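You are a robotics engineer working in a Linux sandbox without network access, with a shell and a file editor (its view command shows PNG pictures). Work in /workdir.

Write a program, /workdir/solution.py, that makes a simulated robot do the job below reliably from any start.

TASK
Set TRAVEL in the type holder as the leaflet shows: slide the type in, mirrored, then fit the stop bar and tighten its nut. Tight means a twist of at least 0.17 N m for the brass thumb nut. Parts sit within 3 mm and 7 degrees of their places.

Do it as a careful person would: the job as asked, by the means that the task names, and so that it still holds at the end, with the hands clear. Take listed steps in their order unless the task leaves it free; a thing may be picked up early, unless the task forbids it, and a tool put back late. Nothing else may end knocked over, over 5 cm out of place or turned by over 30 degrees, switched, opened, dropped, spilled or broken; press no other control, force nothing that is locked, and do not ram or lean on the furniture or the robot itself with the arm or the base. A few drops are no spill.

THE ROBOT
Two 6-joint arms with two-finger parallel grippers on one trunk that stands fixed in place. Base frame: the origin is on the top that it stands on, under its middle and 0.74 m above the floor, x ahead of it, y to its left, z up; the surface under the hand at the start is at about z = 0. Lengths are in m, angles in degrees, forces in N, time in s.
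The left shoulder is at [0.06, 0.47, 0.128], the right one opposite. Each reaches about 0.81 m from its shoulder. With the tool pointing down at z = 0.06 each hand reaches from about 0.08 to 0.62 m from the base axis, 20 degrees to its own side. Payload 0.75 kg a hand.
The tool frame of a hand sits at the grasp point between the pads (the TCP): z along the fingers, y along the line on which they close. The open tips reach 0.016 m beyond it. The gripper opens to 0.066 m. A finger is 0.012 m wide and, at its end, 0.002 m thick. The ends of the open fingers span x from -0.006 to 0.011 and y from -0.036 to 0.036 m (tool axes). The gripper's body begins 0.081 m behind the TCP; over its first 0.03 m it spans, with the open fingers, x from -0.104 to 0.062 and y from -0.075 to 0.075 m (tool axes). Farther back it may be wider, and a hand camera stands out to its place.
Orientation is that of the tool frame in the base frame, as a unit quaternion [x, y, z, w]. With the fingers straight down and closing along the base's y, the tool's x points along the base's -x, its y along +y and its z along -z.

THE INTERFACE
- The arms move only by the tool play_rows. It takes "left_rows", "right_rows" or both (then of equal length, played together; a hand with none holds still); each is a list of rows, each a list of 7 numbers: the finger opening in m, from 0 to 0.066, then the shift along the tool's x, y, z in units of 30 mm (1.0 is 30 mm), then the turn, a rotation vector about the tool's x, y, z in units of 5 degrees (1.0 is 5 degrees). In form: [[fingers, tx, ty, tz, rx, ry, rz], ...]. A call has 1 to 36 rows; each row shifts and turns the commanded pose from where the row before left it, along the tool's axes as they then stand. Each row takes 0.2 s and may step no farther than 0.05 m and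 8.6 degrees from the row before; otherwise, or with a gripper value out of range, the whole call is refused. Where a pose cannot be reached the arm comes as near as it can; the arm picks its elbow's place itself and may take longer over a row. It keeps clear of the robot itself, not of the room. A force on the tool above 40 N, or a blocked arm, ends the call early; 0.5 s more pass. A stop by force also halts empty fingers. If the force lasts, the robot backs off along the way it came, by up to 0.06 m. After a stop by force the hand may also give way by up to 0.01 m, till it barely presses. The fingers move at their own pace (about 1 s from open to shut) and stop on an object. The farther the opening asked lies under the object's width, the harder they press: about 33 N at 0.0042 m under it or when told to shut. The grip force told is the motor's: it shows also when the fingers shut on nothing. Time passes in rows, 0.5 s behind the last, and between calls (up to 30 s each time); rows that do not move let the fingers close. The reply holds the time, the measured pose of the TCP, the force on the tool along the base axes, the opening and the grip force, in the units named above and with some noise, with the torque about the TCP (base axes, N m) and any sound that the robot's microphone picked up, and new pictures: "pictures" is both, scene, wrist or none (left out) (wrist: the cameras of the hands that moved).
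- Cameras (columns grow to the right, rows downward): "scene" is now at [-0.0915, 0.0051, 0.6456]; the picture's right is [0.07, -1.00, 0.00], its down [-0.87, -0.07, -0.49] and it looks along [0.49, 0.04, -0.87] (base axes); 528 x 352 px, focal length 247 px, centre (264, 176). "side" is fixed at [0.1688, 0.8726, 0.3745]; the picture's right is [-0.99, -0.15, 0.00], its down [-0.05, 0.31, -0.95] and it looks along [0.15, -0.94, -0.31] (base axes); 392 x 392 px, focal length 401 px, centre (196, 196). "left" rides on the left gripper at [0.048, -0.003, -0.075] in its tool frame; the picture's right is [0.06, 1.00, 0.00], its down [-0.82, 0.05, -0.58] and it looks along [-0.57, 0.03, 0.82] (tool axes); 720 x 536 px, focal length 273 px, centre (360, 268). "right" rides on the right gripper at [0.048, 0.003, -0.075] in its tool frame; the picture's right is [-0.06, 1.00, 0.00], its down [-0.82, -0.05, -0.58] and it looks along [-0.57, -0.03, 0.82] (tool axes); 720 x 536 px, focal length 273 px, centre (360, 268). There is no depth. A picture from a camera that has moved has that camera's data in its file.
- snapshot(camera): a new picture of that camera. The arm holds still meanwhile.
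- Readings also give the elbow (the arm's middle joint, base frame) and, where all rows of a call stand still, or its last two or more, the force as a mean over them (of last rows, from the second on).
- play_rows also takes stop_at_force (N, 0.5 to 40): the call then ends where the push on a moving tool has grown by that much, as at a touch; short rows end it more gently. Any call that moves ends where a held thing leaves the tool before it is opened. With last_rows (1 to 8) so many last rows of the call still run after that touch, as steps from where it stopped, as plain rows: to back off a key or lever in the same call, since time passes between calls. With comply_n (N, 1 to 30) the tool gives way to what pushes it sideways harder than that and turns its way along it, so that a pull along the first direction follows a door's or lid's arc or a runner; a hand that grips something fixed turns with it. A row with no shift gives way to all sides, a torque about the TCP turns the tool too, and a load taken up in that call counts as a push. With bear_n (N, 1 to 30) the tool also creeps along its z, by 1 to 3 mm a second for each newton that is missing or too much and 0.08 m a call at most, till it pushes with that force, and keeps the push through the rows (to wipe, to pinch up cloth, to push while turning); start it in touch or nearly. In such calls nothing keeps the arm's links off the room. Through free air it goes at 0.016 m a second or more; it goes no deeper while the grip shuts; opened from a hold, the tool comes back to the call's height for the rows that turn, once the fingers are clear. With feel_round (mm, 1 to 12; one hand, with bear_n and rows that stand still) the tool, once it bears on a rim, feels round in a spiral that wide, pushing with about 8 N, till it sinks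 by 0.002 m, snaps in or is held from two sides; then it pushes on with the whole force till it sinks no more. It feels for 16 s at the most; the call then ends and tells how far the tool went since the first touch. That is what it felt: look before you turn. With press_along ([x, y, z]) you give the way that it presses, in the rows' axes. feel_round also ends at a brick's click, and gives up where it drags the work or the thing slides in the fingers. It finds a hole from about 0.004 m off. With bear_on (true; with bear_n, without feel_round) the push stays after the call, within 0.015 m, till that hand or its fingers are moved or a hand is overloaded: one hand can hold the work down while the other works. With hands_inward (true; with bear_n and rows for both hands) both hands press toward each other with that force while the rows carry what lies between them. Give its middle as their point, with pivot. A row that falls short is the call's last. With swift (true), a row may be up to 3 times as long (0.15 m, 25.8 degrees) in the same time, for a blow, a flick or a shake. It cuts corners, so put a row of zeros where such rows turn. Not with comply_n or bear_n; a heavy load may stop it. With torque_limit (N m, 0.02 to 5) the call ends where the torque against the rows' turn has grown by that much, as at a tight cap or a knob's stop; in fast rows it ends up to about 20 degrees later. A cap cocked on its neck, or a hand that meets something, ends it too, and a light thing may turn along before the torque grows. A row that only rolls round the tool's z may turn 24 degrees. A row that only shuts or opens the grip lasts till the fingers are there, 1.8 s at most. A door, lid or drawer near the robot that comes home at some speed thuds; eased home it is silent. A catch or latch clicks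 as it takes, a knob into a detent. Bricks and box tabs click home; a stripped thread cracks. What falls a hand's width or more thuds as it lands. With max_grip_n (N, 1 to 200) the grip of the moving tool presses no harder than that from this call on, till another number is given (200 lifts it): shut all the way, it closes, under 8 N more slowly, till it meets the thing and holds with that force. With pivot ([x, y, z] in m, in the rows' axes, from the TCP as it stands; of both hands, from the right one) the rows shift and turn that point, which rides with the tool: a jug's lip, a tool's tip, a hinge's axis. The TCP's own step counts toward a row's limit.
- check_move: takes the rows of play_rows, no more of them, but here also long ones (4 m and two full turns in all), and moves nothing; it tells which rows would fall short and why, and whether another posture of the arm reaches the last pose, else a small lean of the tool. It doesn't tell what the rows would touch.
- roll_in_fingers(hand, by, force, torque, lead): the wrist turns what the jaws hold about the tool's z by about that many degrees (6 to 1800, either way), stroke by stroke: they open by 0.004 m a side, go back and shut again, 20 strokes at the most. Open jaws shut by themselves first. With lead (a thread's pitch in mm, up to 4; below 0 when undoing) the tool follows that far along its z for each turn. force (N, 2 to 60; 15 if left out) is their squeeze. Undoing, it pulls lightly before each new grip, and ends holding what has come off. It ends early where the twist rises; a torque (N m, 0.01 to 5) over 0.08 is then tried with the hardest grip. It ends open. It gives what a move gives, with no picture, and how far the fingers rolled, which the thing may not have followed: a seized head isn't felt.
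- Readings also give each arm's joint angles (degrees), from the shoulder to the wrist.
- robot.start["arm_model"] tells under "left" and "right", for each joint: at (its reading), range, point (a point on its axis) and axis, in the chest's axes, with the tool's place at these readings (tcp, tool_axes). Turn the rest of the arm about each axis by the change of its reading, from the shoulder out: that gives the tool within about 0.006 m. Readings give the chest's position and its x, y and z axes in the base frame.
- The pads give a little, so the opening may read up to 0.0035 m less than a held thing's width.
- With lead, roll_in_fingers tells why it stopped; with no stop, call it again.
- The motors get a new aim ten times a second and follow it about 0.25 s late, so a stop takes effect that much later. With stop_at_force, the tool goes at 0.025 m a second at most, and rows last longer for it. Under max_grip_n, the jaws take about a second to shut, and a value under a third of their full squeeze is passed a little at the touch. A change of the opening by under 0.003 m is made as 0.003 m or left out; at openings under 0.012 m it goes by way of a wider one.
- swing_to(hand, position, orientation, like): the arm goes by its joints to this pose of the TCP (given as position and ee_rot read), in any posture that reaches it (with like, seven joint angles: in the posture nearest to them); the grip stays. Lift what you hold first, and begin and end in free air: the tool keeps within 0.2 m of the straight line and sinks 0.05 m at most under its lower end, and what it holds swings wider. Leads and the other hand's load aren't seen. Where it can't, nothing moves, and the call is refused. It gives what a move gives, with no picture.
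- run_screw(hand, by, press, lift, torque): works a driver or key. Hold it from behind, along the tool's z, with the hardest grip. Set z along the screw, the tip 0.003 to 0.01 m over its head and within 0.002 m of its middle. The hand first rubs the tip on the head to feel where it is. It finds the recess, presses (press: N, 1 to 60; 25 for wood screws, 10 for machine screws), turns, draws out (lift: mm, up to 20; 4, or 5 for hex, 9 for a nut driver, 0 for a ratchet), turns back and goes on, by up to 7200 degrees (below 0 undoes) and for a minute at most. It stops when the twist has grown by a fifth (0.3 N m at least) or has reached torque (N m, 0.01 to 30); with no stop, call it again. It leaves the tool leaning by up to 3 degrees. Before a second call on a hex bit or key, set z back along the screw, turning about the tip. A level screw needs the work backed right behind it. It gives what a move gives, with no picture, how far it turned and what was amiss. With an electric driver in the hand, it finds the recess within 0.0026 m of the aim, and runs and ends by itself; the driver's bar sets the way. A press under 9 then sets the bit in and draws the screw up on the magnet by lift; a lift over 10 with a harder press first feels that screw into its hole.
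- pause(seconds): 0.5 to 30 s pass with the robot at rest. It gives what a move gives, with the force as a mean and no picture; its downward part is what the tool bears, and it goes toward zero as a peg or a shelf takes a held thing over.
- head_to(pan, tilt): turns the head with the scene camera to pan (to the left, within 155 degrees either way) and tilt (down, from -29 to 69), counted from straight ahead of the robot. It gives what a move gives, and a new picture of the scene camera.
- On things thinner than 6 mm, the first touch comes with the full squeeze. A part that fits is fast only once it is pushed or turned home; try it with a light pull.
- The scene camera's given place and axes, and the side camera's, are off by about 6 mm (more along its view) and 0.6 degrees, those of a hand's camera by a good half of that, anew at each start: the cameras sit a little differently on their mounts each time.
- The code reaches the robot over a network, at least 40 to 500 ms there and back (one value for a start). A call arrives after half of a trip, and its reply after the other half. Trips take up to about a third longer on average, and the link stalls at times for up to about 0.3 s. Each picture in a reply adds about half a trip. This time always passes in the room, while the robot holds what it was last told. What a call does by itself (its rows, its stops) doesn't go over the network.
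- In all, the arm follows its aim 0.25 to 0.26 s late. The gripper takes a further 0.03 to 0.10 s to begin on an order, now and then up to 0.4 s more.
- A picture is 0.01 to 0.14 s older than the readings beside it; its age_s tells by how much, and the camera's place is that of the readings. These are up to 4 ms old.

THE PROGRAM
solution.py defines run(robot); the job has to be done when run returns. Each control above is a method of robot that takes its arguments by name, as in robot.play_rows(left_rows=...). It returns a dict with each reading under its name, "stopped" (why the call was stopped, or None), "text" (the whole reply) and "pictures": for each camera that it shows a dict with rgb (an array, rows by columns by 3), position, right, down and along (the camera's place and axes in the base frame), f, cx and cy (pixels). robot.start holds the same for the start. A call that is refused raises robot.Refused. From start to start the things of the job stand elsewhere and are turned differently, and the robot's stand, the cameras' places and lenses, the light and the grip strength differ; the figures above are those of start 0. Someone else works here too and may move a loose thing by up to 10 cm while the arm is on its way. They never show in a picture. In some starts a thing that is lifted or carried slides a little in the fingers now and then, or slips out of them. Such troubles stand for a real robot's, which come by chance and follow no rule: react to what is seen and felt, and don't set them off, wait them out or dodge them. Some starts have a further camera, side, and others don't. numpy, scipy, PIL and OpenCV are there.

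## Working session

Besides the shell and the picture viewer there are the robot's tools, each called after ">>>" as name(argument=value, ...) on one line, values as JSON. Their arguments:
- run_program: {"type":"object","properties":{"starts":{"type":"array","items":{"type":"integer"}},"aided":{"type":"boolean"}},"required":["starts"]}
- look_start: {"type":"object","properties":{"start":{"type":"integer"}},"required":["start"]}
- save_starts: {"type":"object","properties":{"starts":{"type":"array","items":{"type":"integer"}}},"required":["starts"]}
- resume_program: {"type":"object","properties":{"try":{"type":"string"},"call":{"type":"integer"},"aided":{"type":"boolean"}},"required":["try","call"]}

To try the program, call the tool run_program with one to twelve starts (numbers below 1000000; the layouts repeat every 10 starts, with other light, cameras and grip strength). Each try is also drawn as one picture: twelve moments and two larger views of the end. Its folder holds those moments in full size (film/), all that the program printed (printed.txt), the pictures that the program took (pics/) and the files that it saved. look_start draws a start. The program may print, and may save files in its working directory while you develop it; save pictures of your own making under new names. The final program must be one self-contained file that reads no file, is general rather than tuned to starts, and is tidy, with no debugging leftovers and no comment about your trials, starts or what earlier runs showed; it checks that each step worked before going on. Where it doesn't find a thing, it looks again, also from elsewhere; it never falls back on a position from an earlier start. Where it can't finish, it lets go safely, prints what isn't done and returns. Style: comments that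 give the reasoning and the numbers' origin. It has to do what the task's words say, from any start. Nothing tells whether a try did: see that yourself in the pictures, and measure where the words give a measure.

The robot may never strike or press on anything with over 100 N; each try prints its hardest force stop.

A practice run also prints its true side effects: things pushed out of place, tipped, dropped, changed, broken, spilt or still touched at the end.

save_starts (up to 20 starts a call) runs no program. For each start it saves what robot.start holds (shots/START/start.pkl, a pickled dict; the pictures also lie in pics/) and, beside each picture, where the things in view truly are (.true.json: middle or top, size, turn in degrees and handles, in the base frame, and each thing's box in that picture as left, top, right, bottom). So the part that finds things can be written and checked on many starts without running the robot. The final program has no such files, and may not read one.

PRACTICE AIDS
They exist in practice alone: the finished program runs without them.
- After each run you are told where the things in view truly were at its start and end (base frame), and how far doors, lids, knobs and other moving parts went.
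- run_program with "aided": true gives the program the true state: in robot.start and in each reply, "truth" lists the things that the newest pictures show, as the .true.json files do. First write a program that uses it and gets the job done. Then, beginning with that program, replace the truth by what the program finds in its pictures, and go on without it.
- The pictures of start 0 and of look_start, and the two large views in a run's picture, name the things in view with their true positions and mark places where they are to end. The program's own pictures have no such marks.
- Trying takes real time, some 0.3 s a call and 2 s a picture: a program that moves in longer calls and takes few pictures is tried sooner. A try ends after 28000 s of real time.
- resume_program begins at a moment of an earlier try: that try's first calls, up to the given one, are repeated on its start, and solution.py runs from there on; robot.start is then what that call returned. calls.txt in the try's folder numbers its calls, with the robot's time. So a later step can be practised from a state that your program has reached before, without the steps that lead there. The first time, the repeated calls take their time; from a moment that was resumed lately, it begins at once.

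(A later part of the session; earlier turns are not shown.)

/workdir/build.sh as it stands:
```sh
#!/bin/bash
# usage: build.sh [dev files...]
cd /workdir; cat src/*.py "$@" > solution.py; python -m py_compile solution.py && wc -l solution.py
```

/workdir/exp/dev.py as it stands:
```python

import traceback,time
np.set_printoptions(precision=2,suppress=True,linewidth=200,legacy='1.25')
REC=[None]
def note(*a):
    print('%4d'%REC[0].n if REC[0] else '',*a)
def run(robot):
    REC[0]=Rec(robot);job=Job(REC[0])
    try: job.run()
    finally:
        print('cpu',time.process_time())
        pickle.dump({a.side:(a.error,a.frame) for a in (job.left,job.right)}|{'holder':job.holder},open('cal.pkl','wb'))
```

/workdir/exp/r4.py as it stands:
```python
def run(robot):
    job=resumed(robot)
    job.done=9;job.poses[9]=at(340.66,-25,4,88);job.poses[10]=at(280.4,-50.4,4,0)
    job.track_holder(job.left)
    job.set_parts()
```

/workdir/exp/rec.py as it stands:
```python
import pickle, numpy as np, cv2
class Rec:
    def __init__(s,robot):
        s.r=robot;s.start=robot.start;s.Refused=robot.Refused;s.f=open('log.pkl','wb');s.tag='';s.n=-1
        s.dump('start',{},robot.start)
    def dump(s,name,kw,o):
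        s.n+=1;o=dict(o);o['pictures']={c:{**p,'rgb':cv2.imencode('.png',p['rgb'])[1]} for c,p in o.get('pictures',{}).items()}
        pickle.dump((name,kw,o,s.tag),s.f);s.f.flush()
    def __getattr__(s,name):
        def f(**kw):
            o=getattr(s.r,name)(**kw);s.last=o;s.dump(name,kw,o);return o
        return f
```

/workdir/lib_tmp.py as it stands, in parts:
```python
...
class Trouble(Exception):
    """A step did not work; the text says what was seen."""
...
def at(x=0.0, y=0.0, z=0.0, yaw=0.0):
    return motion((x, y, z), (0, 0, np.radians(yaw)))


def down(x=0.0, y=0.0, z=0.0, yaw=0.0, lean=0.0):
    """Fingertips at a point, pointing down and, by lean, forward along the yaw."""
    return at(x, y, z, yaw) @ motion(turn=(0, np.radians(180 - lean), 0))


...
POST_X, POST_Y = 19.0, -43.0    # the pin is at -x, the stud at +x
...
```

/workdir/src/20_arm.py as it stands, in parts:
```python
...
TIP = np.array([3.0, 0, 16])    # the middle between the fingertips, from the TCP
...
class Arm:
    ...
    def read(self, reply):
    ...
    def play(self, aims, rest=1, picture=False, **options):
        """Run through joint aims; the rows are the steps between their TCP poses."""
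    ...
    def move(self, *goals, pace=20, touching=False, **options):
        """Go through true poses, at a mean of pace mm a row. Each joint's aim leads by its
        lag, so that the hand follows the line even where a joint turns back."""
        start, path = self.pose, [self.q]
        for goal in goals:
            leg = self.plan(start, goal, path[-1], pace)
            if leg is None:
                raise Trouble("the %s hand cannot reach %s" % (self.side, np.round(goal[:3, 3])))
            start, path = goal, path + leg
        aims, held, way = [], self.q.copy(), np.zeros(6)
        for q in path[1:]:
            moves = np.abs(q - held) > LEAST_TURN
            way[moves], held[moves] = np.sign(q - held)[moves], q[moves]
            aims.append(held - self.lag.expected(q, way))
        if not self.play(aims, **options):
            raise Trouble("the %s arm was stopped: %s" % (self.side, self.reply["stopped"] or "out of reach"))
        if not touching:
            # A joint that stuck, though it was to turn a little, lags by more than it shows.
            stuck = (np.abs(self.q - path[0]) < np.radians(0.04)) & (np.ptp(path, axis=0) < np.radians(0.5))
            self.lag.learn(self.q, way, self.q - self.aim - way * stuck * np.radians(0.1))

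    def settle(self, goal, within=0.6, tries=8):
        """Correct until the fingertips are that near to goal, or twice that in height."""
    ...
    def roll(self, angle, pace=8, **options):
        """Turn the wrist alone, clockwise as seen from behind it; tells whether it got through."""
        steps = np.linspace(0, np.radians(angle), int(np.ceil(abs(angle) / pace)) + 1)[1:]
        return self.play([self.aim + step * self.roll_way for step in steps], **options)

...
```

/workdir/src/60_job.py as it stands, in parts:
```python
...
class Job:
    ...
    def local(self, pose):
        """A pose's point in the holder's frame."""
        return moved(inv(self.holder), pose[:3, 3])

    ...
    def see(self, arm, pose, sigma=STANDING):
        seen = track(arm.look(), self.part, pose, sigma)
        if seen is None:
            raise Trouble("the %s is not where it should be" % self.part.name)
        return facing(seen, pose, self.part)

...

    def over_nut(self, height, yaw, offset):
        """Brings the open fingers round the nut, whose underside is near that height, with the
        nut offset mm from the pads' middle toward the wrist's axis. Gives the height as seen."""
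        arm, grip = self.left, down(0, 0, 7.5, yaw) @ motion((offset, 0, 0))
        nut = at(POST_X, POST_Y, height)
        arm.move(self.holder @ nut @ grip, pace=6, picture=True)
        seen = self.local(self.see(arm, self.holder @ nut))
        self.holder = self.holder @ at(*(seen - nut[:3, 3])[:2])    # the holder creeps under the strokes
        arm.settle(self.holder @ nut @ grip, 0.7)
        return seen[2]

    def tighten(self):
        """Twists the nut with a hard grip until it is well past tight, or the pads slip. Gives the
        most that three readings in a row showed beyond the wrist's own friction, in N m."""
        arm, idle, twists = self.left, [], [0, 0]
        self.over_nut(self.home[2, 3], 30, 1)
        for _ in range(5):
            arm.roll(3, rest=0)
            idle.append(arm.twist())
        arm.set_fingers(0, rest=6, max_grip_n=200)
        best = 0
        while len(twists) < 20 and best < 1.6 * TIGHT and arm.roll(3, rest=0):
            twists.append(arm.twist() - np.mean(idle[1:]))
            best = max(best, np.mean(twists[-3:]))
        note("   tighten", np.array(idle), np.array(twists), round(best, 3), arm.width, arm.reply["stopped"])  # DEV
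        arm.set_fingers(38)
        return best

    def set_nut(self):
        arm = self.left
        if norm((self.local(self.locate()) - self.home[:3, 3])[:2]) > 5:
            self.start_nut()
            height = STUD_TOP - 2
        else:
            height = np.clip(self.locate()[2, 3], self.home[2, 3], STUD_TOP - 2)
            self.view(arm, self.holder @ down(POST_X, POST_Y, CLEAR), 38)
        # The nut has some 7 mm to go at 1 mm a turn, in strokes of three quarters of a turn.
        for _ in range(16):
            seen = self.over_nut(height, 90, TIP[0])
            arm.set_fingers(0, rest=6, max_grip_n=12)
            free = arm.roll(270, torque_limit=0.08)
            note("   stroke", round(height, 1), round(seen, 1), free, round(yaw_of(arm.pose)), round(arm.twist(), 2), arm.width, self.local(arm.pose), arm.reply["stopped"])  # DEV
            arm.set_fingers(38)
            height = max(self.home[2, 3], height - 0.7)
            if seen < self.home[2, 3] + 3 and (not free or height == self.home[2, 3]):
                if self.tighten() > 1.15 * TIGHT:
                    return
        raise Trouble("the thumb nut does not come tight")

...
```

>>> resume_program(try="010_start3", call=293, aided=true)

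```text
start 3: the program ran to its end; ended at 900 s after 127 calls; force stops 0; side effects: none; picture: runs/017_start3/film.png
truly, at the start (base frame, m): brass diamond ornament middle [0.315, 0.461, 0.014], turned -107.0 degrees; brass l letter middle [0.233, 0.008, 0.014], turned -91.0 degrees; brass e letter middle [0.3, 0.413, 0.014], turned -107.0 degrees; brass v letter middle [0.252, 0.48, 0.014], turned -107.0 degrees; brass a letter middle [0.177, 0.009, 0.014], turned -91.0 degrees; brass r letter middle [0.364, 0.393, 0.014], turned -107.0 degrees; brass t letter middle [0.378, 0.441, 0.014], turned -107.0 degrees; brass diamond ornament middle [0.289, 0.007, 0.014], turned -91.0 degrees; blank type spacer middle [0.176, -0.041, 0.014], turned -91.0 degrees; black stop bar middle [0.351, -0.019, 0.009], turned -1.0 degrees; brass thumb nut middle [0.292, -0.043, 0.012], turned 179.0 degrees; terrazzo candle base middle [0.33, -0.445, 0.064], turned -90.0 degrees; candle holder leaflet middle [0.605, -0.445, 0.133], turned -90.0 degrees; green saucer bead middle [0.446, -0.625, 0.016], turned -90.0 degrees; teal drum bead middle [0.374, -0.265, 0.02], turned -90.0 degrees; beeswax candle middle [0.374, -0.697, 0.051], turned -90.0 degrees
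truly, at the end (base frame, m): brass e letter middle [0.33, 0.256, 0.024], turned -90.0 degrees; brass v letter middle [0.33, 0.238, 0.024], turned -90.0 degrees; brass a letter middle [0.33, 0.219, 0.024], turned -90.0 degrees; brass r letter middle [0.33, 0.2, 0.024], turned -90.0 degrees; brass t letter middle [0.331, 0.182, 0.024], turned -90.0 degrees; brass diamond ornament middle [0.331, 0.167, 0.024], turned -90.0 degrees; blank type spacer middle [0.33, 0.154, 0.024], turned -90.0 degrees; black stop bar middle [0.331, 0.139, 0.027], turned 91.0 degrees; brass thumb nut middle [0.35, 0.139, 0.039], turned -96.0 degrees; brass k letter middle [0.237, 0.432, 0.014], turned -107.0 degrees; green type tray middle [0.326, 0.431, 0.004], turned -107.0 degrees; wooden ball bead middle [0.302, -0.265, 0.023], turned -90.0 degrees; pink saucer bead middle [0.23, -0.265, 0.016], turned -90.0 degrees; teal drum bead middle [0.302, -0.193, 0.02], turned -90.0 degrees; pink saucer bead middle [0.23, -0.193, 0.016], turned -90.0 degrees; teal drum bead middle [0.374, -0.265, 0.02], turned -90.0 degrees
0.  ] 0.94
  17       settle 7 [ 0.5   0.71 -0.33] [ 0.13 -0.11 -0.01]
  18    bar 34.0 1.3 [-0.4   0.38] [1.0, -0.9, 0.7]
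  19    bar 24.0 0.5 [-0.39  0.41] [-0.3, 0.2, 0.7]
  20    bar 20.5 1.3 [-0.85  0.62] [-0.8, 0.1, 5.7]
  23       holder [ 0.21 -0.18] 0.05 0.78 171
  23       track stop bar [0.14 0.05 0.05] [0.   0.06 0.43] 0.88
  23 == thumb nut
  24    look left thumb nut [-0.22  2.26  2.3 ] 0.0 0.92
  25       track thumb nut [ 0.02  0.63 -0.74] [0.04 0.04 0.  ] 0.85
  30    width -1.1 23.1
  32       holder [-0.25  0.  ] 0.07 0.72 136
  32       track thumb nut [ 0.15  0.28 -0.43] [ 0.36  2.38 -0.  ] 0.94
  33       track thumb nut [ 0.29  0.03 -0.34] [ 0.01 -0.4  -0.  ] 0.89
  35    nut down [-0.03  0.8  -1.21] [0.1, -1.0, 10.7]
  36    nut rolled -0.6185734407472765 [-0.2, -1.5, 8.0] None
  37    nut pull 0.19906308174360987 -0.4195103590036666 [4.1, -4.3, -12.0]
  41       track thumb nut [-0.03 -0.3  -0.83] [-0.03  0.04  0.  ] 0.88
  44    stroke 37.0 36.2 True -180 0.08 23.400000000000002 [ 20.71 -42.77  43.5 ] None
  47       track thumb nut [ 0.21 -0.02 -0.89] [-0.03  0.03  0.  ] 0.91
  50    stroke 36.3 35.4 True 180 0.03 23.2 [ 22.5  -42.68  41.9 ] None
  53       track thumb nut [ 0.03 -0.26 -0.59] [-0.03  0.05 -0.  ] 0.92
  56    stroke 35.6 35.0 True -180 0.09 24.299999999999997 [ 23.15 -42.5   42.51] None
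  59       track thumb nut [-0.15 -0.04 -0.52] [-0.05  0.04 -0.  ] 0.88
  63    stroke 34.9 34.4 True 179 0.02 23.2 [ 21.93 -42.47  42.2 ] None
  66       track thumb nut [ 0.    0.35 -0.68] [-0.04  0.03 -0.  ] 0.9
  68    stroke 34.2 33.5 True -179 0.07 23.2 [ 24.63 -42.45  41.9 ] None
  71       track thumb nut [-0.2  -0.01 -1.08] [-0.04  0.03  0.  ] 0.93
  76    stroke 33.5 32.4 True -180 0.12 24.1 [ 21.44 -42.67  40.71] None
  79       track thumb nut [ 0.25  0.05 -0.84] [-0.03  0.02  0.  ] 0.93
  85    stroke 32.8 32.0 True 179 0.09 23.8 [ 21.72 -42.76  40.13] None
  88       track thumb nut [-0.13 -0.2  -0.74] [-0.04  0.04  0.  ] 0.86
  93    stroke 32.1 31.4 False -16 -0.17 21.1 [  9.05 -39.71  38.27] stopped in row 15 (left hand): the torque grew by the amount asked; the commanded pose is now the measured one
  95       track thumb nut [-0.12 -0.62  1.25] [-0.05  0.08 -0.  ] 0.82
 102       settle 7 [-0.09 -0.09 -0.32] [ 0.02  0.02 -0.21]
 124    tighten [-0.    0.04  0.05  0.05  0.01] [ 0.    0.    0.16  0.19  0.26  0.21  0.14  0.12  0.13  0.07  0.08 -0.   -0.    0.06  0.18  0.27  0.32  0.24] 0.277 23.599999999999998 None
```

```bash
cd /workdir && python - <<'EOF'
p='/workdir/src/20_arm.py';s=open(p).read()
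s=s.replace('''        lag, so that the hand follows the line even where a joint turns back."""''','''        lag, so that the hand follows the line even where a joint turns back. Tells whether it
        got through, which only a torque limit may prevent."""''')
s=s.replace('''        if not self.play(aims, **options):
            raise Trouble("the %s arm was stopped: %s" % (self.side, self.reply["stopped"] or "out of reach"))
''','''        if not self.play(aims, **options):
            if "torque_limit" in options:
                return False
            raise Trouble("the %s arm was stopped: %s" % (self.side, self.reply["stopped"] or "out of reach"))
''')
s=s.replace('''self.q - self.aim - way * stuck * np.radians(0.1))
''','''self.q - self.aim - way * stuck * np.radians(0.1))
        return True
''')
open(p,'w').write(s)
p='/workdir/src/60_job.py';s=open(p).read()
a=s.index('    def over_nut');b=s.index('    def tighten')
s=s[:a]+'''    def over_nut(self, height, yaw):
        """Brings the open fingers round the nut, whose underside is near that height. It has to
        be in the middle of the pads, or they walk off it when they slip. Gives the height as seen."""
        arm, nut = self.left, at(POST_X, POST_Y, height)
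        grip = nut @ down(0, 0, 7.5, yaw)
        arm.move(self.holder @ grip, pace=6, picture=True)
        seen = self.local(self.see(arm, self.holder @ nut))
        self.holder = self.holder @ at(*(seen - nut[:3, 3])[:2])    # the holder creeps under the strokes
        arm.settle(self.holder @ grip, 0.7)
        return seen[2]

'''+s[b:]
s=s.replace('self.over_nut(self.home[2, 3], 30, 1)','self.over_nut(self.home[2, 3], 30)')
s=s.replace('self.over_nut(height, 90, TIP[0])','self.over_nut(height, 90)')
s=s.replace('free = arm.roll(270, torque_limit=0.08)','free = arm.move(self.holder @ down(POST_X, POST_Y, height + 6.5, -180), touching=True, torque_limit=0.08)')
open(p,'w').write(s)
EOF
./build.sh exp/rec.py exp/dev.py exp/state.py exp/r4.py
```

```text
1293 solution.py
```

>>> resume_program(try="010_start3", call=293, aided=true)

```text
start 3: the program ran to its end; ended at 941 s after 131 calls; force stops 0; side effects: none; picture: runs/018_start3/film.png
truly, at the start (base frame, m): brass diamond ornament middle [0.315, 0.461, 0.014], turned -107.0 degrees; brass l letter middle [0.233, 0.008, 0.014], turned -91.0 degrees; brass e letter middle [0.3, 0.413, 0.014], turned -107.0 degrees; brass v letter middle [0.252, 0.48, 0.014], turned -107.0 degrees; brass a letter middle [0.177, 0.009, 0.014], turned -91.0 degrees; brass r letter middle [0.364, 0.393, 0.014], turned -107.0 degrees; brass t letter middle [0.378, 0.441, 0.014], turned -107.0 degrees; brass diamond ornament middle [0.289, 0.007, 0.014], turned -91.0 degrees; blank type spacer middle [0.176, -0.041, 0.014], turned -91.0 degrees; black stop bar middle [0.351, -0.019, 0.009], turned -1.0 degrees; brass thumb nut middle [0.292, -0.043, 0.012], turned 179.0 degrees; terrazzo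 candle base middle [0.33, -0.445, 0.064], turned -90.0 degrees; candle holder leaflet middle [0.605, -0.445, 0.133], turned -90.0 degrees; green saucer bead middle [0.446, -0.625, 0.016], turned -90.0 degrees; teal drum bead middle [0.374, -0.265, 0.02], turned -90.0 degrees; beeswax candle middle [0.374, -0.697, 0.051], turned -90.0 degrees
truly, at the end (base frame, m): brass e letter middle [0.329, 0.257, 0.024], turned -90.0 degrees; brass v letter middle [0.329, 0.239, 0.024], turned -90.0 degrees; brass a letter middle [0.33, 0.22, 0.024], turned -90.0 degrees; brass r letter middle [0.329, 0.201, 0.024], turned -90.0 degrees; brass t letter middle [0.33, 0.183, 0.024], turned -90.0 degrees; brass diamond ornament middle [0.33, 0.168, 0.024], turned -90.0 degrees; blank type spacer middle [0.329, 0.155, 0.024], turned -90.0 degrees; black stop bar middle [0.33, 0.14, 0.027], turned 90.0 degrees; brass thumb nut middle [0.349, 0.14, 0.039], turned -100.0 degrees; brass k letter middle [0.237, 0.432, 0.014], turned -107.0 degrees; green type tray middle [0.326, 0.431, 0.004], turned -107.0 degrees; wooden ball bead middle [0.302, -0.265, 0.023], turned -90.0 degrees; pink saucer bead middle [0.23, -0.265, 0.016], turned -90.0 degrees; teal drum bead middle [0.302, -0.193, 0.02], turned -90.0 degrees; pink saucer bead middle [0.23, -0.193, 0.016], turned -90.0 degrees; teal drum bead middle [0.374, -0.265, 0.02], turned -90.0 degrees
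0.05  0.12  0.24] [ 0.04  0.53 -0.33] 0.9
  17       settle 7 [-0.1  -0.71 -0.34] [-0.04 -0.1  -0.06]
  18    bar 34.0 1.4 [ 0.46 -0.12] [1.3, -1.1, 0.8]
  19    bar 24.0 0.5 [0.01 0.57] [0.9, -0.6, 1.0]
  20    bar 20.5 1.5 [-0.69  0.2 ] [-0.2, -0.5, 1.0]
  23       holder [ 0.15 -0.27] 0.01 0.8 177
  23       track stop bar [ 0.54 -0.05 -0.33] [0.01 0.1  0.47] 0.91
  23 == thumb nut
  24    look left thumb nut [-0.03  2.19  2.52] -0.0 0.92
  25       track thumb nut [-0.16  0.29 -0.78] [0.03 0.07 0.  ] 0.88
  29    width -1.1 22.7
  31       holder [-0.11 -0.34] 0.0 0.72 136
  31       track thumb nut [ 0.91 -0.62 -1.34] [-0.51  1.67  0.02] 0.96
  32       track thumb nut [ 0.28  0.14 -0.32] [ 0.53 -0.18 -0.  ] 0.97
  40       settle 7 [-0.71  0.75  0.21] [0.23 0.15 0.03]
  41    nut down [-0.08  0.85 -0.02] [0.1, -0.9, 5.9]
  42    nut rolled -1.8877531449401204 [1.0, -1.0, 4.1] None
  43    nut pull 0.19869629760647456 -1.6890568473336458 [3.4, -3.1, -9.8]
  47       track thumb nut [ 0.08  0.06 -0.66] [-0.06  0.03  0.  ] 0.89
  55    stroke 37.0 36.3 True 180 0.04 23.2 [ 21.04 -42.95  42.79] None
  58       track thumb nut [-0.12  0.01 -1.07] [-0.04  0.04 -0.  ] 0.86
  63    stroke 36.3 35.2 True 180 0.07 23.400000000000002 [ 20.36 -42.91  42.28] None
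  66       track thumb nut [-0.18 -0.12 -0.79] [-0.07  0.02  0.  ] 0.92
  70    stroke 35.6 34.8 True 180 0.05 23.2 [ 16.47 -42.81  41.83] None
  73       track thumb nut [ 0.09  0.04 -0.69] [-0.02  0.05 -0.  ] 0.89
  78    stroke 34.9 34.2 True 180 0.03 23.400000000000002 [ 20.09 -42.74  42.28] None
  81       track thumb nut [ 0.04 -0.21 -0.61] [-0.03  0.06  0.  ] 0.86
  85    stroke 34.2 33.6 True 180 0.02 24.299999999999997 [ 18.58 -42.54  40.72] None
  88       track thumb nut [-0.    0.26 -0.94] [-0.03  0.04 -0.  ] 0.9
  93    stroke 33.5 32.6 True 180 0.01 23.400000000000002 [ 18.64 -42.79  40.83] None
  96       track thumb nut [ 0.05 -0.05 -0.96] [-0.04  0.02 -0.  ] 0.89
 101    stroke 32.8 31.8 True 180 0.04 23.400000000000002 [ 18.24 -42.86  41.1 ] None
 104       track thumb nut [-0.25  0.24 -0.89] [-0.04  0.03 -0.  ] 0.86
 112    stroke 32.1 31.2 False -23 -0.04 23.400000000000002 [ 18.95 -42.69  42.06] stopped in row 28 (left hand): the torque grew by the amount asked; the commanded pose is now the measured one
 114       track thumb nut [-0.99 -0.39  1.55] [-0.04  0.07  0.  ] 0.81
 128    tighten [0.06 0.06 0.02 0.05 0.07] [0.   0.   0.21 0.2  0.25 0.34 0.24] 0.274 23.599999999999998 None
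```

View /workdir/runs/018_start3/film.png

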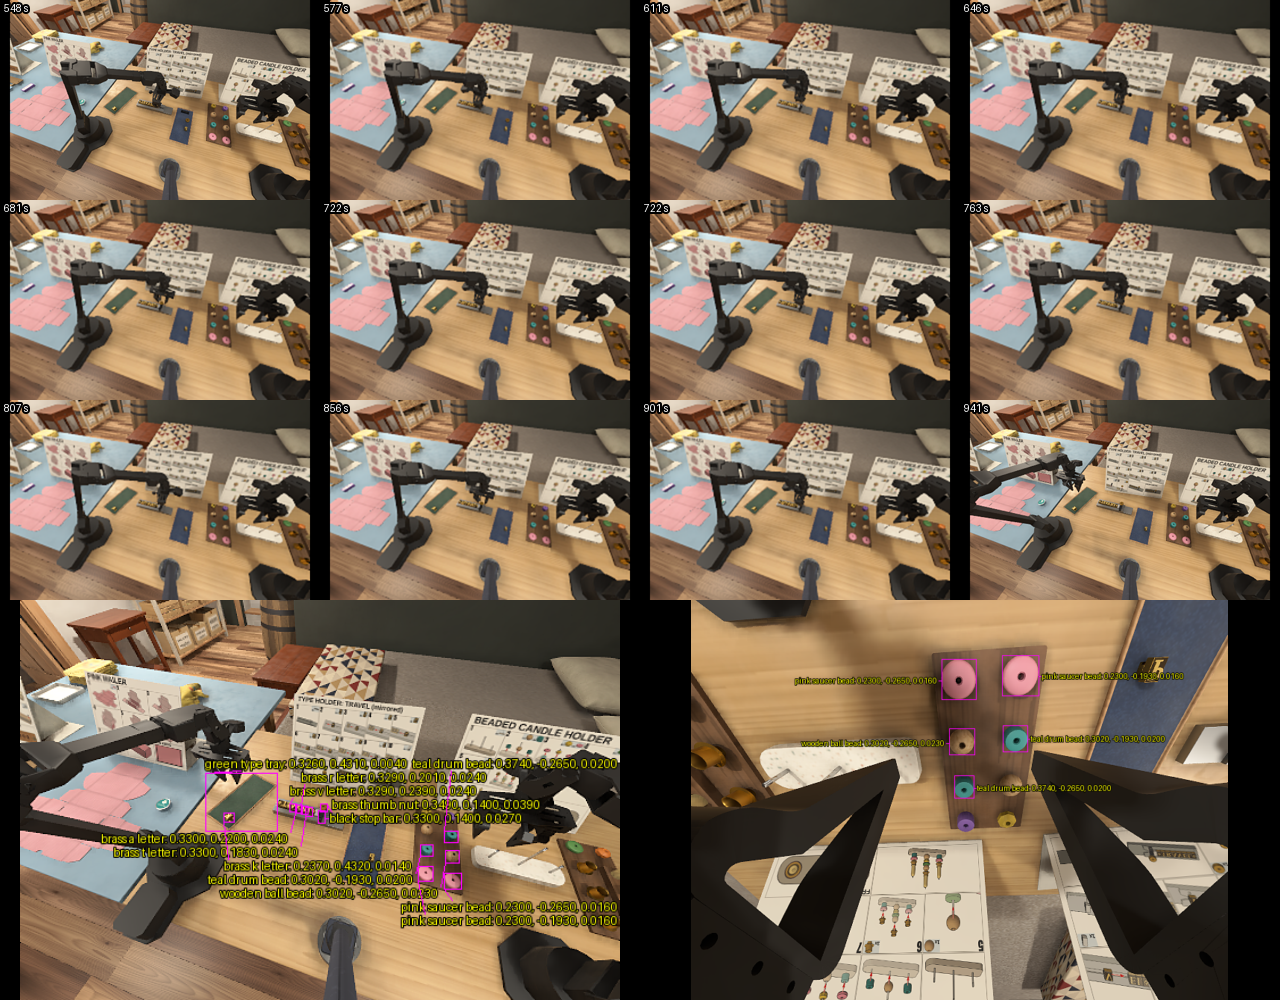

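```bash
cd /workdir && ./build.sh exp/rec.py exp/dev.py
```

```text
1277 solution.py
```

>>> run_program(starts=[4,0,1,2], aided=true)

```text
start 4: the program crashed; ended at 375 s after 165 calls; force stops 0; side effects: none; picture: runs/019_start4/film.png
truly, at the start (base frame, m): brass diamond ornament middle [0.321, 0.386, 0.014], turned -84.0 degrees; brass l letter middle [0.301, -0.08, 0.014], turned -88.0 degrees; brass e letter middle [0.327, 0.336, 0.014], turned -84.0 degrees; brass v letter middle [0.256, 0.379, 0.014], turned -84.0 degrees; brass a letter middle [0.245, -0.082, 0.014], turned -88.0 degrees; brass r letter middle [0.392, 0.343, 0.014], turned -84.0 degrees; brass t letter middle [0.387, 0.393, 0.014], turned -84.0 degrees; brass diamond ornament middle [0.357, -0.078, 0.014], turned -88.0 degrees; blank type spacer middle [0.247, -0.132, 0.014], turned -88.0 degrees; black stop bar middle [0.42, -0.101, 0.009], turned 2.0 degrees; brass thumb nut middle [0.363, -0.128, 0.012], turned -178.0 degrees; blue type tray middle [0.331, -0.104, 0.004], turned -88.0 degrees; brass p letter middle [0.303, -0.13, 0.014], turned -88.0 degrees; steel type holder middle [0.33, 0.132, 0.02], turned -90.0 degrees; brass k letter middle [0.261, 0.33, 0.014], turned -84.0 degrees; wooden ball bead middle [0.374, -0.243, 0.023], turned -90.0 degrees
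truly, at the end (base frame, m): brass diamond ornament middle [0.33, 0.236, 0.024], turned -90.0 degrees; brass l letter middle [0.33, 0.221, 0.024], turned -90.0 degrees; brass e letter middle [0.33, 0.206, 0.024], turned -90.0 degrees; brass v letter middle [0.33, 0.188, 0.024], turned -90.0 degrees; brass a letter middle [0.245, -0.082, 0.014], turned -88.0 degrees; brass r letter middle [0.392, 0.343, 0.014], turned -84.0 degrees; brass t letter middle [0.387, 0.393, 0.014], turned -84.0 degrees; brass diamond ornament middle [0.357, -0.078, 0.014], turned -88.0 degrees; blank type spacer middle [0.247, -0.132, 0.014], turned -88.0 degrees; black stop bar middle [0.42, -0.101, 0.009], turned 2.0 degrees; brass thumb nut middle [0.363, -0.128, 0.012], turned -178.0 degrees; brass p letter middle [0.303, -0.13, 0.014], turned -88.0 degrees; blue type tray middle [0.331, -0.104, 0.004], turned -88.0 degrees; pink saucer bead middle [0.23, -0.243, 0.016], turned -90.0 degrees; teal drum bead middle [0.302, -0.243, 0.02], turned -90.0 degrees; pink saucer bead middle [0.23, -0.315, 0.016], turned -90.0 degrees
left hand cannot reach [263. -79.  62.] left [263.37 -78.98  62.14] 38.0 time: 374.6
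left_position: [0.2565, -0.0788, 0.083]
left_ee_rot: [-0.047, 0.999, -0.002, -0.026]
left_contact_force: [-1.2, 4.1, 0.0]
left_wrist_torque: [-0.05, -0.04, -0.02]
left_width: 0.038
left_grip_force: 0.1
left_joint angles: [69.3, 61.6, 0.0, 16.0, 3.0, 103.1, 75.3]
left_elbow: [0.1629, 0.19
Trying again, as the left hand cannot reach [263. -79.  62.].
 165    TROUBLE the left hand cannot reach [263. -79.  62.] left [263.37 -78.98  62.14] 38.0 time: 374.6
left_position: [0.2565, -0.0788, 0.083]
left_ee_rot: [-0.047, 0.999, -0.002, -0.026]
left_contact_force: [-1.2, 4.1, 0.0]
left_wrist_torque: [-0.05, -0.04, -0.02]
left_width: 0.038
left_grip_force: 0.1
left_joint angles: [69.3, 61.6, 0.0, 16.0, 3.0, 103.1, 75.3]
left_elbow: [0.1629, 0.19
Trying again, as the left hand cannot reach [263. -79.  62.].
 165    TROUBLE the left hand cannot reach [263. -79.  62.] left [263.37 -78.98  62.14] 38.0 time: 374.6
left_position: [0.2565, -0.0788, 0.083]
left_ee_rot: [-0.047, 0.999, -0.002, -0.026]
left_contact_force: [-1.2, 4.1, 0.0]
left_wrist_torque: [-0.05, -0.04, -0.02]
left_width: 0.038
left_grip_force: 0.1
left_joint angles: [69.3, 61.6, 0.0, 16.0, 3.0, 103.1, 75.3]
left_elbow: [0.1629, 0.19
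cpu 30.243426607
Traceback (most recent call last):
  File "solution.py", line 1274, in run
    try: job.run()
         ~~~~~~~^^
  File "solution.py", line 1244, in run
    self.set_parts()
    ~~~~~~~~~~~~~~^^
  File "solution.py", line 1249, in set_parts
    self.attempt({BAR: self.set_bar, NUT: self.set_nut}.get(self.part, self.set_type), self.recover)
    ~~~~~~~~~~~~^^^^^^^^^^^^^^^^^^^^^^^^^^^^^^^^^^^^^^^^^^^^^^^^^^^^^^^^^^^^^^^^^^^^^^^^^^^^^^^^^^^^
  File "solution.py", line 1231, in attempt
    recover()
    ~~~~~~~^^
  File "solution.py", line 1222, in recover
    self.let_go()
    ~~~~~~~~~~~^^
  File "solution.py", line 864, in let_go
    arm.relax()
    ~~~~~~~~~^^
  File "solution.py", line 291, in relax
    self.move(self.pose, touching=True)
    ~~~~~~~~~^^^^^^^^^^^^^^^^^^^^^^^^^^
  File "solution.py", line 254, in move
    raise Trouble("the %s hand cannot reach %s" % (self.side, np.round(goal[:3, 3])))
<run_path>.Trouble: the left hand cannot reach [263. -79.  62.]

start 0: the program ran to its end; ended at 1261 s after 582 calls; force stops 0; side effects: none; picture: runs/019_start0/film.png
truly, at the start (base frame, m): brass diamond ornament middle [0.302, 0.373, 0.014], turned -85.0 degrees; brass l letter middle [0.219, -0.066, 0.014], turned -88.0 degrees; brass e letter middle [0.306, 0.323, 0.014], turned -85.0 degrees; brass v letter middle [0.236, 0.368, 0.014], turned -85.0 degrees; brass a letter middle [0.163, -0.068, 0.014], turned -88.0 degrees; brass r letter middle [0.372, 0.329, 0.014], turned -85.0 degrees; brass t letter middle [0.368, 0.379, 0.014], turned -85.0 degrees; brass diamond ornament middle [0.275, -0.064, 0.014], turned -88.0 degrees; blank type spacer middle [0.165, -0.118, 0.014], turned -88.0 degrees; black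 stop bar middle [0.338, -0.086, 0.009], turned 2.0 degrees; brass thumb nut middle [0.281, -0.113, 0.012], turned -178.0 degrees; terrazzo candle base middle [0.33, -0.495, 0.064], turned -90.0 degrees; candle holder leaflet middle [0.605, -0.495, 0.133], turned -90.0 degrees; teal drum bead middle [0.374, -0.315, 0.02], turned -90.0 degrees; purple drum bead middle [0.446, -0.315, 0.02], turned -90.0 degrees; wooden ball bead middle [0.302, -0.315, 0.023], turned -90.0 degrees
truly, at the end (base frame, m): brass diamond ornament middle [0.33, 0.237, 0.024], turned -90.0 degrees; brass l letter middle [0.329, 0.223, 0.024], turned -90.0 degrees; brass e letter middle [0.329, 0.207, 0.024], turned -90.0 degrees; brass v letter middle [0.329, 0.19, 0.024], turned -90.0 degrees; brass a letter middle [0.329, 0.17, 0.024], turned -90.0 degrees; brass r letter middle [0.329, 0.151, 0.024], turned -90.0 degrees; brass t letter middle [0.329, 0.134, 0.024], turned -90.0 degrees; brass diamond ornament middle [0.33, 0.118, 0.024], turned -90.0 degrees; blank type spacer middle [0.33, 0.105, 0.024], turned -90.0 degrees; black stop bar middle [0.329, 0.09, 0.027], turned 90.0 degrees; brass thumb nut middle [0.348, 0.09, 0.039], turned -144.0 degrees; green type tray middle [0.323, 0.35, 0.004], turned -85.0 degrees; brass k letter middle [0.24, 0.318, 0.014], turned -85.0 degrees; pink saucer bead middle [0.23, -0.243, 0.016], turned -90.0 degrees; pink saucer bead middle [0.23, -0.315, 0.016], turned -90.0 degrees; teal drum bead middle [0.302, -0.243, 0.02], turned -90.0 degrees
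 0.981261127364327 0.1880143399094507 [-0.3, -0.2, -14.7]
 407       track thumb nut [-0.56 -0.59 -0.4 ] [-0.03  0.01  0.  ] 0.85
 415    stroke 37.0 36.6 True -179 0.08 24.2 [ 18.49 -42.16  43.52] None
 418       track thumb nut [-0.02  0.37 -0.91] [-0.04 -0.01  0.  ] 0.97
 425    stroke 36.3 35.4 True -180 0.08 23.3 [ 18.15 -42.57  42.34] None
 428       track thumb nut [-0.11 -0.27 -0.53] [-0.04  0.    0.  ] 0.88
 436    stroke 35.6 35.1 True -179 0.05 23.3 [ 16.91 -42.45  42.59] None
 439       track thumb nut [ 0.37 -0.14 -0.3 ] [-0.05 -0.    0.  ] 0.88
 445    stroke 34.9 34.6 True -179 0.05 23.3 [ 16.61 -42.27  41.8 ] None
 448       track thumb nut [-0.21  0.31 -0.98] [-0.05 -0.01  0.  ] 0.89
 456    stroke 34.2 33.2 True -179 0.07 23.3 [ 15.97 -42.68  42.21] None
 459       track thumb nut [ 0.28 -0.48 -0.5 ] [-0.07  0.02 -0.  ] 0.89
 462    stroke 33.5 33.0 False 59 -0.08 24.400000000000002 [ 19.11 -41.69  39.46] stopped in row 16 (left hand): the torque grew by the amount asked; the commanded pose is now the measured one
 464       track thumb nut [-0.98  0.49  1.89] [-0.05  0.04  0.  ] 0.78
 492    tighten [0.07 0.04 0.02 0.06 0.07] [ 0.    0.    0.05  0.    0.05  0.01  0.03 -0.01  0.06  0.03  0.03  0.06  0.02  0.07  0.03  0.04  0.01  0.07  0.04  0.03] 0.052 23.5 None
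 494       track thumb nut [ 0.75  0.44 -0.49] [-0.03 -0.03  0.  ] 0.86
 502    stroke 32.8 32.3 False -34 -0.03 23.3 [ 17.26 -41.42  40.42] stopped in row 30 (left hand): the torque grew by the amount asked; the commanded pose is now the measured one
 504       track thumb nut [-0.84  0.08  1.3 ] [-0.04  0.06 -0.  ] 0.77
 532    tighten [0.02 0.02 0.04 0.04 0.06] [ 0.    0.    0.04  0.01  0.02 -0.01  0.04  0.03  0.06 -0.02  0.02  0.03  0.05  0.04  0.01  0.04  0.05  0.01 -0.    0.04] 0.043 23.8 None
 534       track thumb nut [ 0.38  0.43 -0.18] [-0.05 -0.04  0.  ] 0.93
 540    stroke 32.1 31.9 True -179 0.02 23.3 [ 20.19 -42.61  39.68] None
 543       track thumb nut [ 0.06 -0.25  0.17] [-0.06 -0.   -0.  ] 0.86
 549    stroke 31.4 31.6 False 65 -0.06 24.400000000000002 [ 17.87 -44.17  38.99] stopped in row 14 (left hand): the torque grew by the amount asked; the commanded pose is now the measured one
 551       track thumb nut [-1.04 -0.02  1.25] [-0.04  0.07 -0.  ] 0.82
 579    tighten [0.03 0.05 0.03 0.05 0.01] [ 0.    0.    0.02  0.01  0.02  0.02  0.03  0.02 -0.04  0.06  0.06  0.08  0.07  0.09  0.12  0.14  0.2   0.22  0.31  0.33] 0.287 23.099999999999998 None
cpu 44.874305975

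start 1: the program crashed; ended at 886 s after 432 calls; force stops 0; side effects: none; picture: runs/019_start1/film.png
truly, at the start (base frame, m): brass diamond ornament middle [0.284, 0.465, 0.014], turned -82.0 degrees; brass l letter middle [0.293, -0.053, 0.014], turned -83.0 degrees; brass e letter middle [0.291, 0.415, 0.014], turned -82.0 degrees; brass v letter middle [0.219, 0.455, 0.014], turned -82.0 degrees; brass a letter middle [0.238, -0.06, 0.014], turned -83.0 degrees; brass r letter middle [0.357, 0.424, 0.014], turned -82.0 degrees; brass t letter middle [0.35, 0.474, 0.014], turned -82.0 degrees; brass diamond ornament middle [0.349, -0.046, 0.014], turned -83.0 degrees; blank type spacer middle [0.244, -0.109, 0.014], turned -83.0 degrees; black stop bar middle [0.414, -0.063, 0.009], turned 7.0 degrees; brass thumb nut middle [0.359, -0.095, 0.012], turned -173.0 degrees; terrazzo candle base middle [0.33, -0.445, 0.064], turned -90.0 degrees; candle holder leaflet middle [0.605, -0.445, 0.133], turned -90.0 degrees; green saucer bead middle [0.446, -0.625, 0.016], turned -90.0 degrees; teal drum bead middle [0.374, -0.265, 0.02], turned -90.0 degrees; beeswax candle middle [0.374, -0.697, 0.051], turned -90.0 degrees
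truly, at the end (base frame, m): brass diamond ornament middle [0.33, 0.286, 0.024], turned -90.0 degrees; brass l letter middle [0.33, 0.272, 0.024], turned -90.0 degrees; brass e letter middle [0.33, 0.256, 0.024], turned -90.0 degrees; brass v letter middle [0.33, 0.239, 0.024], turned -90.0 degrees; brass a letter middle [0.33, 0.219, 0.024], turned -90.0 degrees; brass r letter middle [0.33, 0.2, 0.024], turned -90.0 degrees; brass t letter middle [0.33, 0.183, 0.024], turned -90.0 degrees; brass diamond ornament middle [0.33, 0.167, 0.024], turned -90.0 degrees; blank type spacer middle [0.33, 0.154, 0.024], turned -90.0 degrees; black stop bar middle [0.33, 0.139, 0.027], turned 90.0 degrees; brass thumb nut middle [0.329, 0.082, 0.022], turned -173.0 degrees; wooden ball bead middle [0.302, -0.265, 0.023], turned -90.0 degrees; pink saucer bead middle [0.23, -0.265, 0.016], turned -90.0 degrees; teal drum bead middle [0.302, -0.193, 0.02], turned -90.0 degrees; pink saucer bead middle [0.23, -0.193, 0.016], turned -90.0 degrees; teal drum bead middle [0.374, -0.265, 0.02], turned -90.0 degrees
th: 0.0659
left_grip_force: 0.1
left_joint angles: [63.8, 21.6, 0.0, 56.6, -2.5, 101.2, 64.7]
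left_elbow: [0.1331, 0.321
Trying again, as the holder is not in sight.
 417    TROUBLE the holder is not in sight left [259.81  61.7  230.94] 65.9 time: 836.7
left_position: [0.2721, 0.0621, 0.2481]
left_ee_rot: [-0.015, 1.0, 0.005, 0.021]
left_contact_force: [-1.5, 4.5, -3.7]
left_wrist_torque: [-0.04, -0.03, -0.05]
left_width: 0.0659
left_grip_force: 0.0
left_joint angles: [63.6, 21.3, 0.0, 56.9, -2.5, 101.4, 64.8]
left_elbow: [0.1329, 0.322
Trying again, as the holder is not in sight.
 422    TROUBLE the holder is not in sight left [259.9   59.79 229.19] 65.9 time: 853.2
left_position: [0.2723, 0.0603, 0.2463]
left_ee_rot: [-0.014, 1.0, 0.002, 0.018]
left_contact_force: [-2.5, 5.9, -3.2]
left_wrist_torque: [-0.01, -0.04, -0.03]
left_width: 0.0659
left_grip_force: 0.0
left_joint angles: [63.5, 21.5, 0.0, 56.9, -2.0, 101.0, 64.7]
left_elbow: [0.1341, 0.321
Trying again, as the holder is not in sight.
 427    TROUBLE the holder is not in sight left [259.94  59.96 229.27] 65.9 time: 869.5
left_position: [0.2723, 0.0604, 0.2464]
left_ee_rot: [-0.014, 1.0, 0.004, 0.019]
left_contact_force: [-1.8, 4.6, -2.3]
left_wrist_torque: [-0.05, -0.02, -0.05]
left_width: 0.0659
left_grip_force: 0.0
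left_joint angles: [63.5, 21.6, 0.0, 56.7, -2.1, 101.2, 64.7]
left_elbow: [0.134, 0.3223
cpu 43.115723575
Traceback (most recent call last):
  File "solution.py", line 1274, in run
    try: job.run()
         ~~~~~~~^^
  File "solution.py", line 1244, in run
    self.set_parts()
    ~~~~~~~~~~~~~~^^
  File "solution.py", line 1249, in set_parts
    self.attempt({BAR: self.set_bar, NUT: self.set_nut}.get(self.part, self.set_type), self.recover)
    ~~~~~~~~~~~~^^^^^^^^^^^^^^^^^^^^^^^^^^^^^^^^^^^^^^^^^^^^^^^^^^^^^^^^^^^^^^^^^^^^^^^^^^^^^^^^^^^^
  File "solution.py", line 1231, in attempt
    recover()
    ~~~~~~~^^
  File "solution.py", line 1225, in recover
    self.find_holder()
    ~~~~~~~~~~~~~~~~^^
  File "solution.py", line 919, in find_holder
    shot, holder = self.overview(self.left)
                   ~~~~~~~~~~~~~^^^^^^^^^^^
  File "solution.py", line 878, in overview
    raise Trouble("the holder is not in sight")
<run_path>.Trouble: the holder is not in sight

start 2: the program ran to its end; ended at 1152 s after 578 calls; force stops 0; side effects: none; picture: runs/019_start2/film.png
truly, at the start (base frame, m): brass diamond ornament middle [0.274, 0.44, 0.014], turned -97.0 degrees; brass l letter middle [0.297, -0.011, 0.014], turned -103.0 degrees; brass e letter middle [0.269, 0.39, 0.014], turned -97.0 degrees; brass v letter middle [0.209, 0.447, 0.014], turned -97.0 degrees; brass a letter middle [0.242, 0.002, 0.014], turned -103.0 degrees; brass r letter middle [0.334, 0.383, 0.014], turned -97.0 degrees; brass t letter middle [0.34, 0.432, 0.014], turned -97.0 degrees; brass diamond ornament middle [0.352, -0.023, 0.014], turned -103.0 degrees; blank type spacer middle [0.231, -0.047, 0.014], turned -103.0 degrees; black stop bar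 middle [0.406, -0.062, 0.009], turned -13.0 degrees; brass thumb nut middle [0.344, -0.073, 0.012], turned 167.0 degrees; terrazzo candle base middle [0.33, -0.445, 0.064], turned -90.0 degrees; candle holder leaflet middle [0.605, -0.445, 0.133], turned -90.0 degrees; green saucer bead middle [0.446, -0.625, 0.016], turned -90.0 degrees; teal drum bead middle [0.374, -0.265, 0.02], turned -90.0 degrees; beeswax candle middle [0.374, -0.697, 0.051], turned -90.0 degrees
truly, at the end (base frame, m): brass diamond ornament middle [0.33, 0.288, 0.024], turned -90.0 degrees; brass l letter middle [0.329, 0.273, 0.024], turned -90.0 degrees; brass e letter middle [0.329, 0.258, 0.024], turned -90.0 degrees; brass v letter middle [0.329, 0.24, 0.024], turned -90.0 degrees; brass a letter middle [0.33, 0.221, 0.024], turned -90.0 degrees; brass r letter middle [0.329, 0.202, 0.024], turned -90.0 degrees; brass t letter middle [0.329, 0.184, 0.024], turned -90.0 degrees; brass diamond ornament middle [0.329, 0.169, 0.024], turned -90.0 degrees; blank type spacer middle [0.329, 0.156, 0.024], turned -90.0 degrees; black stop bar middle [0.329, 0.141, 0.027], turned 90.0 degrees; brass thumb nut middle [0.348, 0.141, 0.039], turned -109.0 degrees; green type tray middle [0.29, 0.413, 0.004], turned -97.0 degrees; brass k letter middle [0.203, 0.398, 0.014], turned -97.0 degrees; wooden ball bead middle [0.302, -0.265, 0.023], turned -90.0 degrees; pink saucer bead middle [0.23, -0.265, 0.016], turned -90.0 degrees; pink saucer bead middle [0.23, -0.193, 0.016], turned -90.0 degrees
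stopped in row 13 (left hand): the torque grew by the amount asked; the commanded pose is now the measured one
 416       track thumb nut [ 0.18 -0.43  0.26] [-0.04  0.02  0.  ] 0.84
 424       settle 7 [0.54 1.37 1.14] [ 0.49 -0.1   0.08]
 426    stroke 35.6 35.9 False 43 -0.06 24.400000000000002 [ 18.7  -42.49  41.77] stopped in row 18 (left hand): the torque grew by the amount asked; the commanded pose is now the measured one
 428       track thumb nut [-0.08  0.21  0.59] [-0.02  0.01 -0.  ] 0.86
 436       settle 7 [0.75 1.09 0.08] [ 0.23 -0.03 -0.17]
 439    stroke 34.9 35.5 True -180 0.04 23.2 [ 21.28 -42.72  41.7 ] None
 442       track thumb nut [-0.04 -0.75  1.59] [-0.04  0.02  0.  ] 0.75
 448    stroke 34.2 35.8 True -179 0.08 23.2 [ 18.83 -41.86  41.7 ] None
 451       track thumb nut [-0.06  1.03 -0.26] [-0.05  0.02 -0.  ] 0.9
 455    stroke 33.5 33.2 False 44 -0.04 24.400000000000002 [ 19.24 -42.58  40.05] stopped in row 18 (left hand): the torque grew by the amount asked; the commanded pose is now the measured one
 457       track thumb nut [-0.1   0.09  2.21] [-0.05  0.05  0.  ] 0.77
 483    tighten [0.03 0.03 0.06 0.08 0.05] [ 0.    0.   -0.03  0.    0.01  0.03 -0.    0.02  0.04 -0.04  0.02 -0.    0.01 -0.    0.05  0.01  0.05  0.03  0.02  0.  ] 0.038 23.2 None
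 485       track thumb nut [ 0.01 -0.29  0.79] [-0.04  0.01 -0.  ] 0.85
 492    stroke 32.8 33.6 True 180 0.06 23.2 [ 18.56 -42.54  39.9 ] None
 495       track thumb nut [0.08 0.07 1.12] [-0.03 -0.02  0.  ] 0.9
 503    stroke 32.1 33.2 True -179 0.07 23.2 [ 18.26 -42.92  40.9 ] None
 506       track thumb nut [ 0.18 -0.34  1.03] [-0.02 -0.    0.  ] 0.81
 509    stroke 31.4 32.4 False 13 -0.07 24.400000000000002 [ 17.42 -43.02  39.79] stopped in row 24 (left hand): the torque grew by the amount asked; the commanded pose is now the measured one
 511       track thumb nut [-0.12  0.43  0.24] [-0.06  0.03 -0.  ] 0.85
 537    tighten [ 0.    0.03  0.04 -0.01  0.04] [0.   0.   0.04 0.06 0.03 0.05 0.06 0.05 0.04 0.07 0.07 0.04 0.08 0.07 0.01 0.06 0.06 0.03 0.08 0.06] 0.064 24.0 None
 539       track thumb nut [-0.71  1.    0.94] [-0.02  0.   -0.  ] 0.89
 547    stroke 31.0 31.9 True -179 0.06 23.2 [ 20.97 -42.5   39.71] None
 550       track thumb nut [-0.25  0.36 -0.71] [-0.04  0.03  0.  ] 0.78
 575    tighten [0.03 0.06 0.04 0.03 0.05] [ 0.    0.   -0.    0.03  0.    0.02  0.04  0.07  0.1   0.09  0.1   0.2   0.16  0.12  0.04  0.07  0.07  0.23  0.23  0.34] 0.265 22.8 None
cpu 43.147173321
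```

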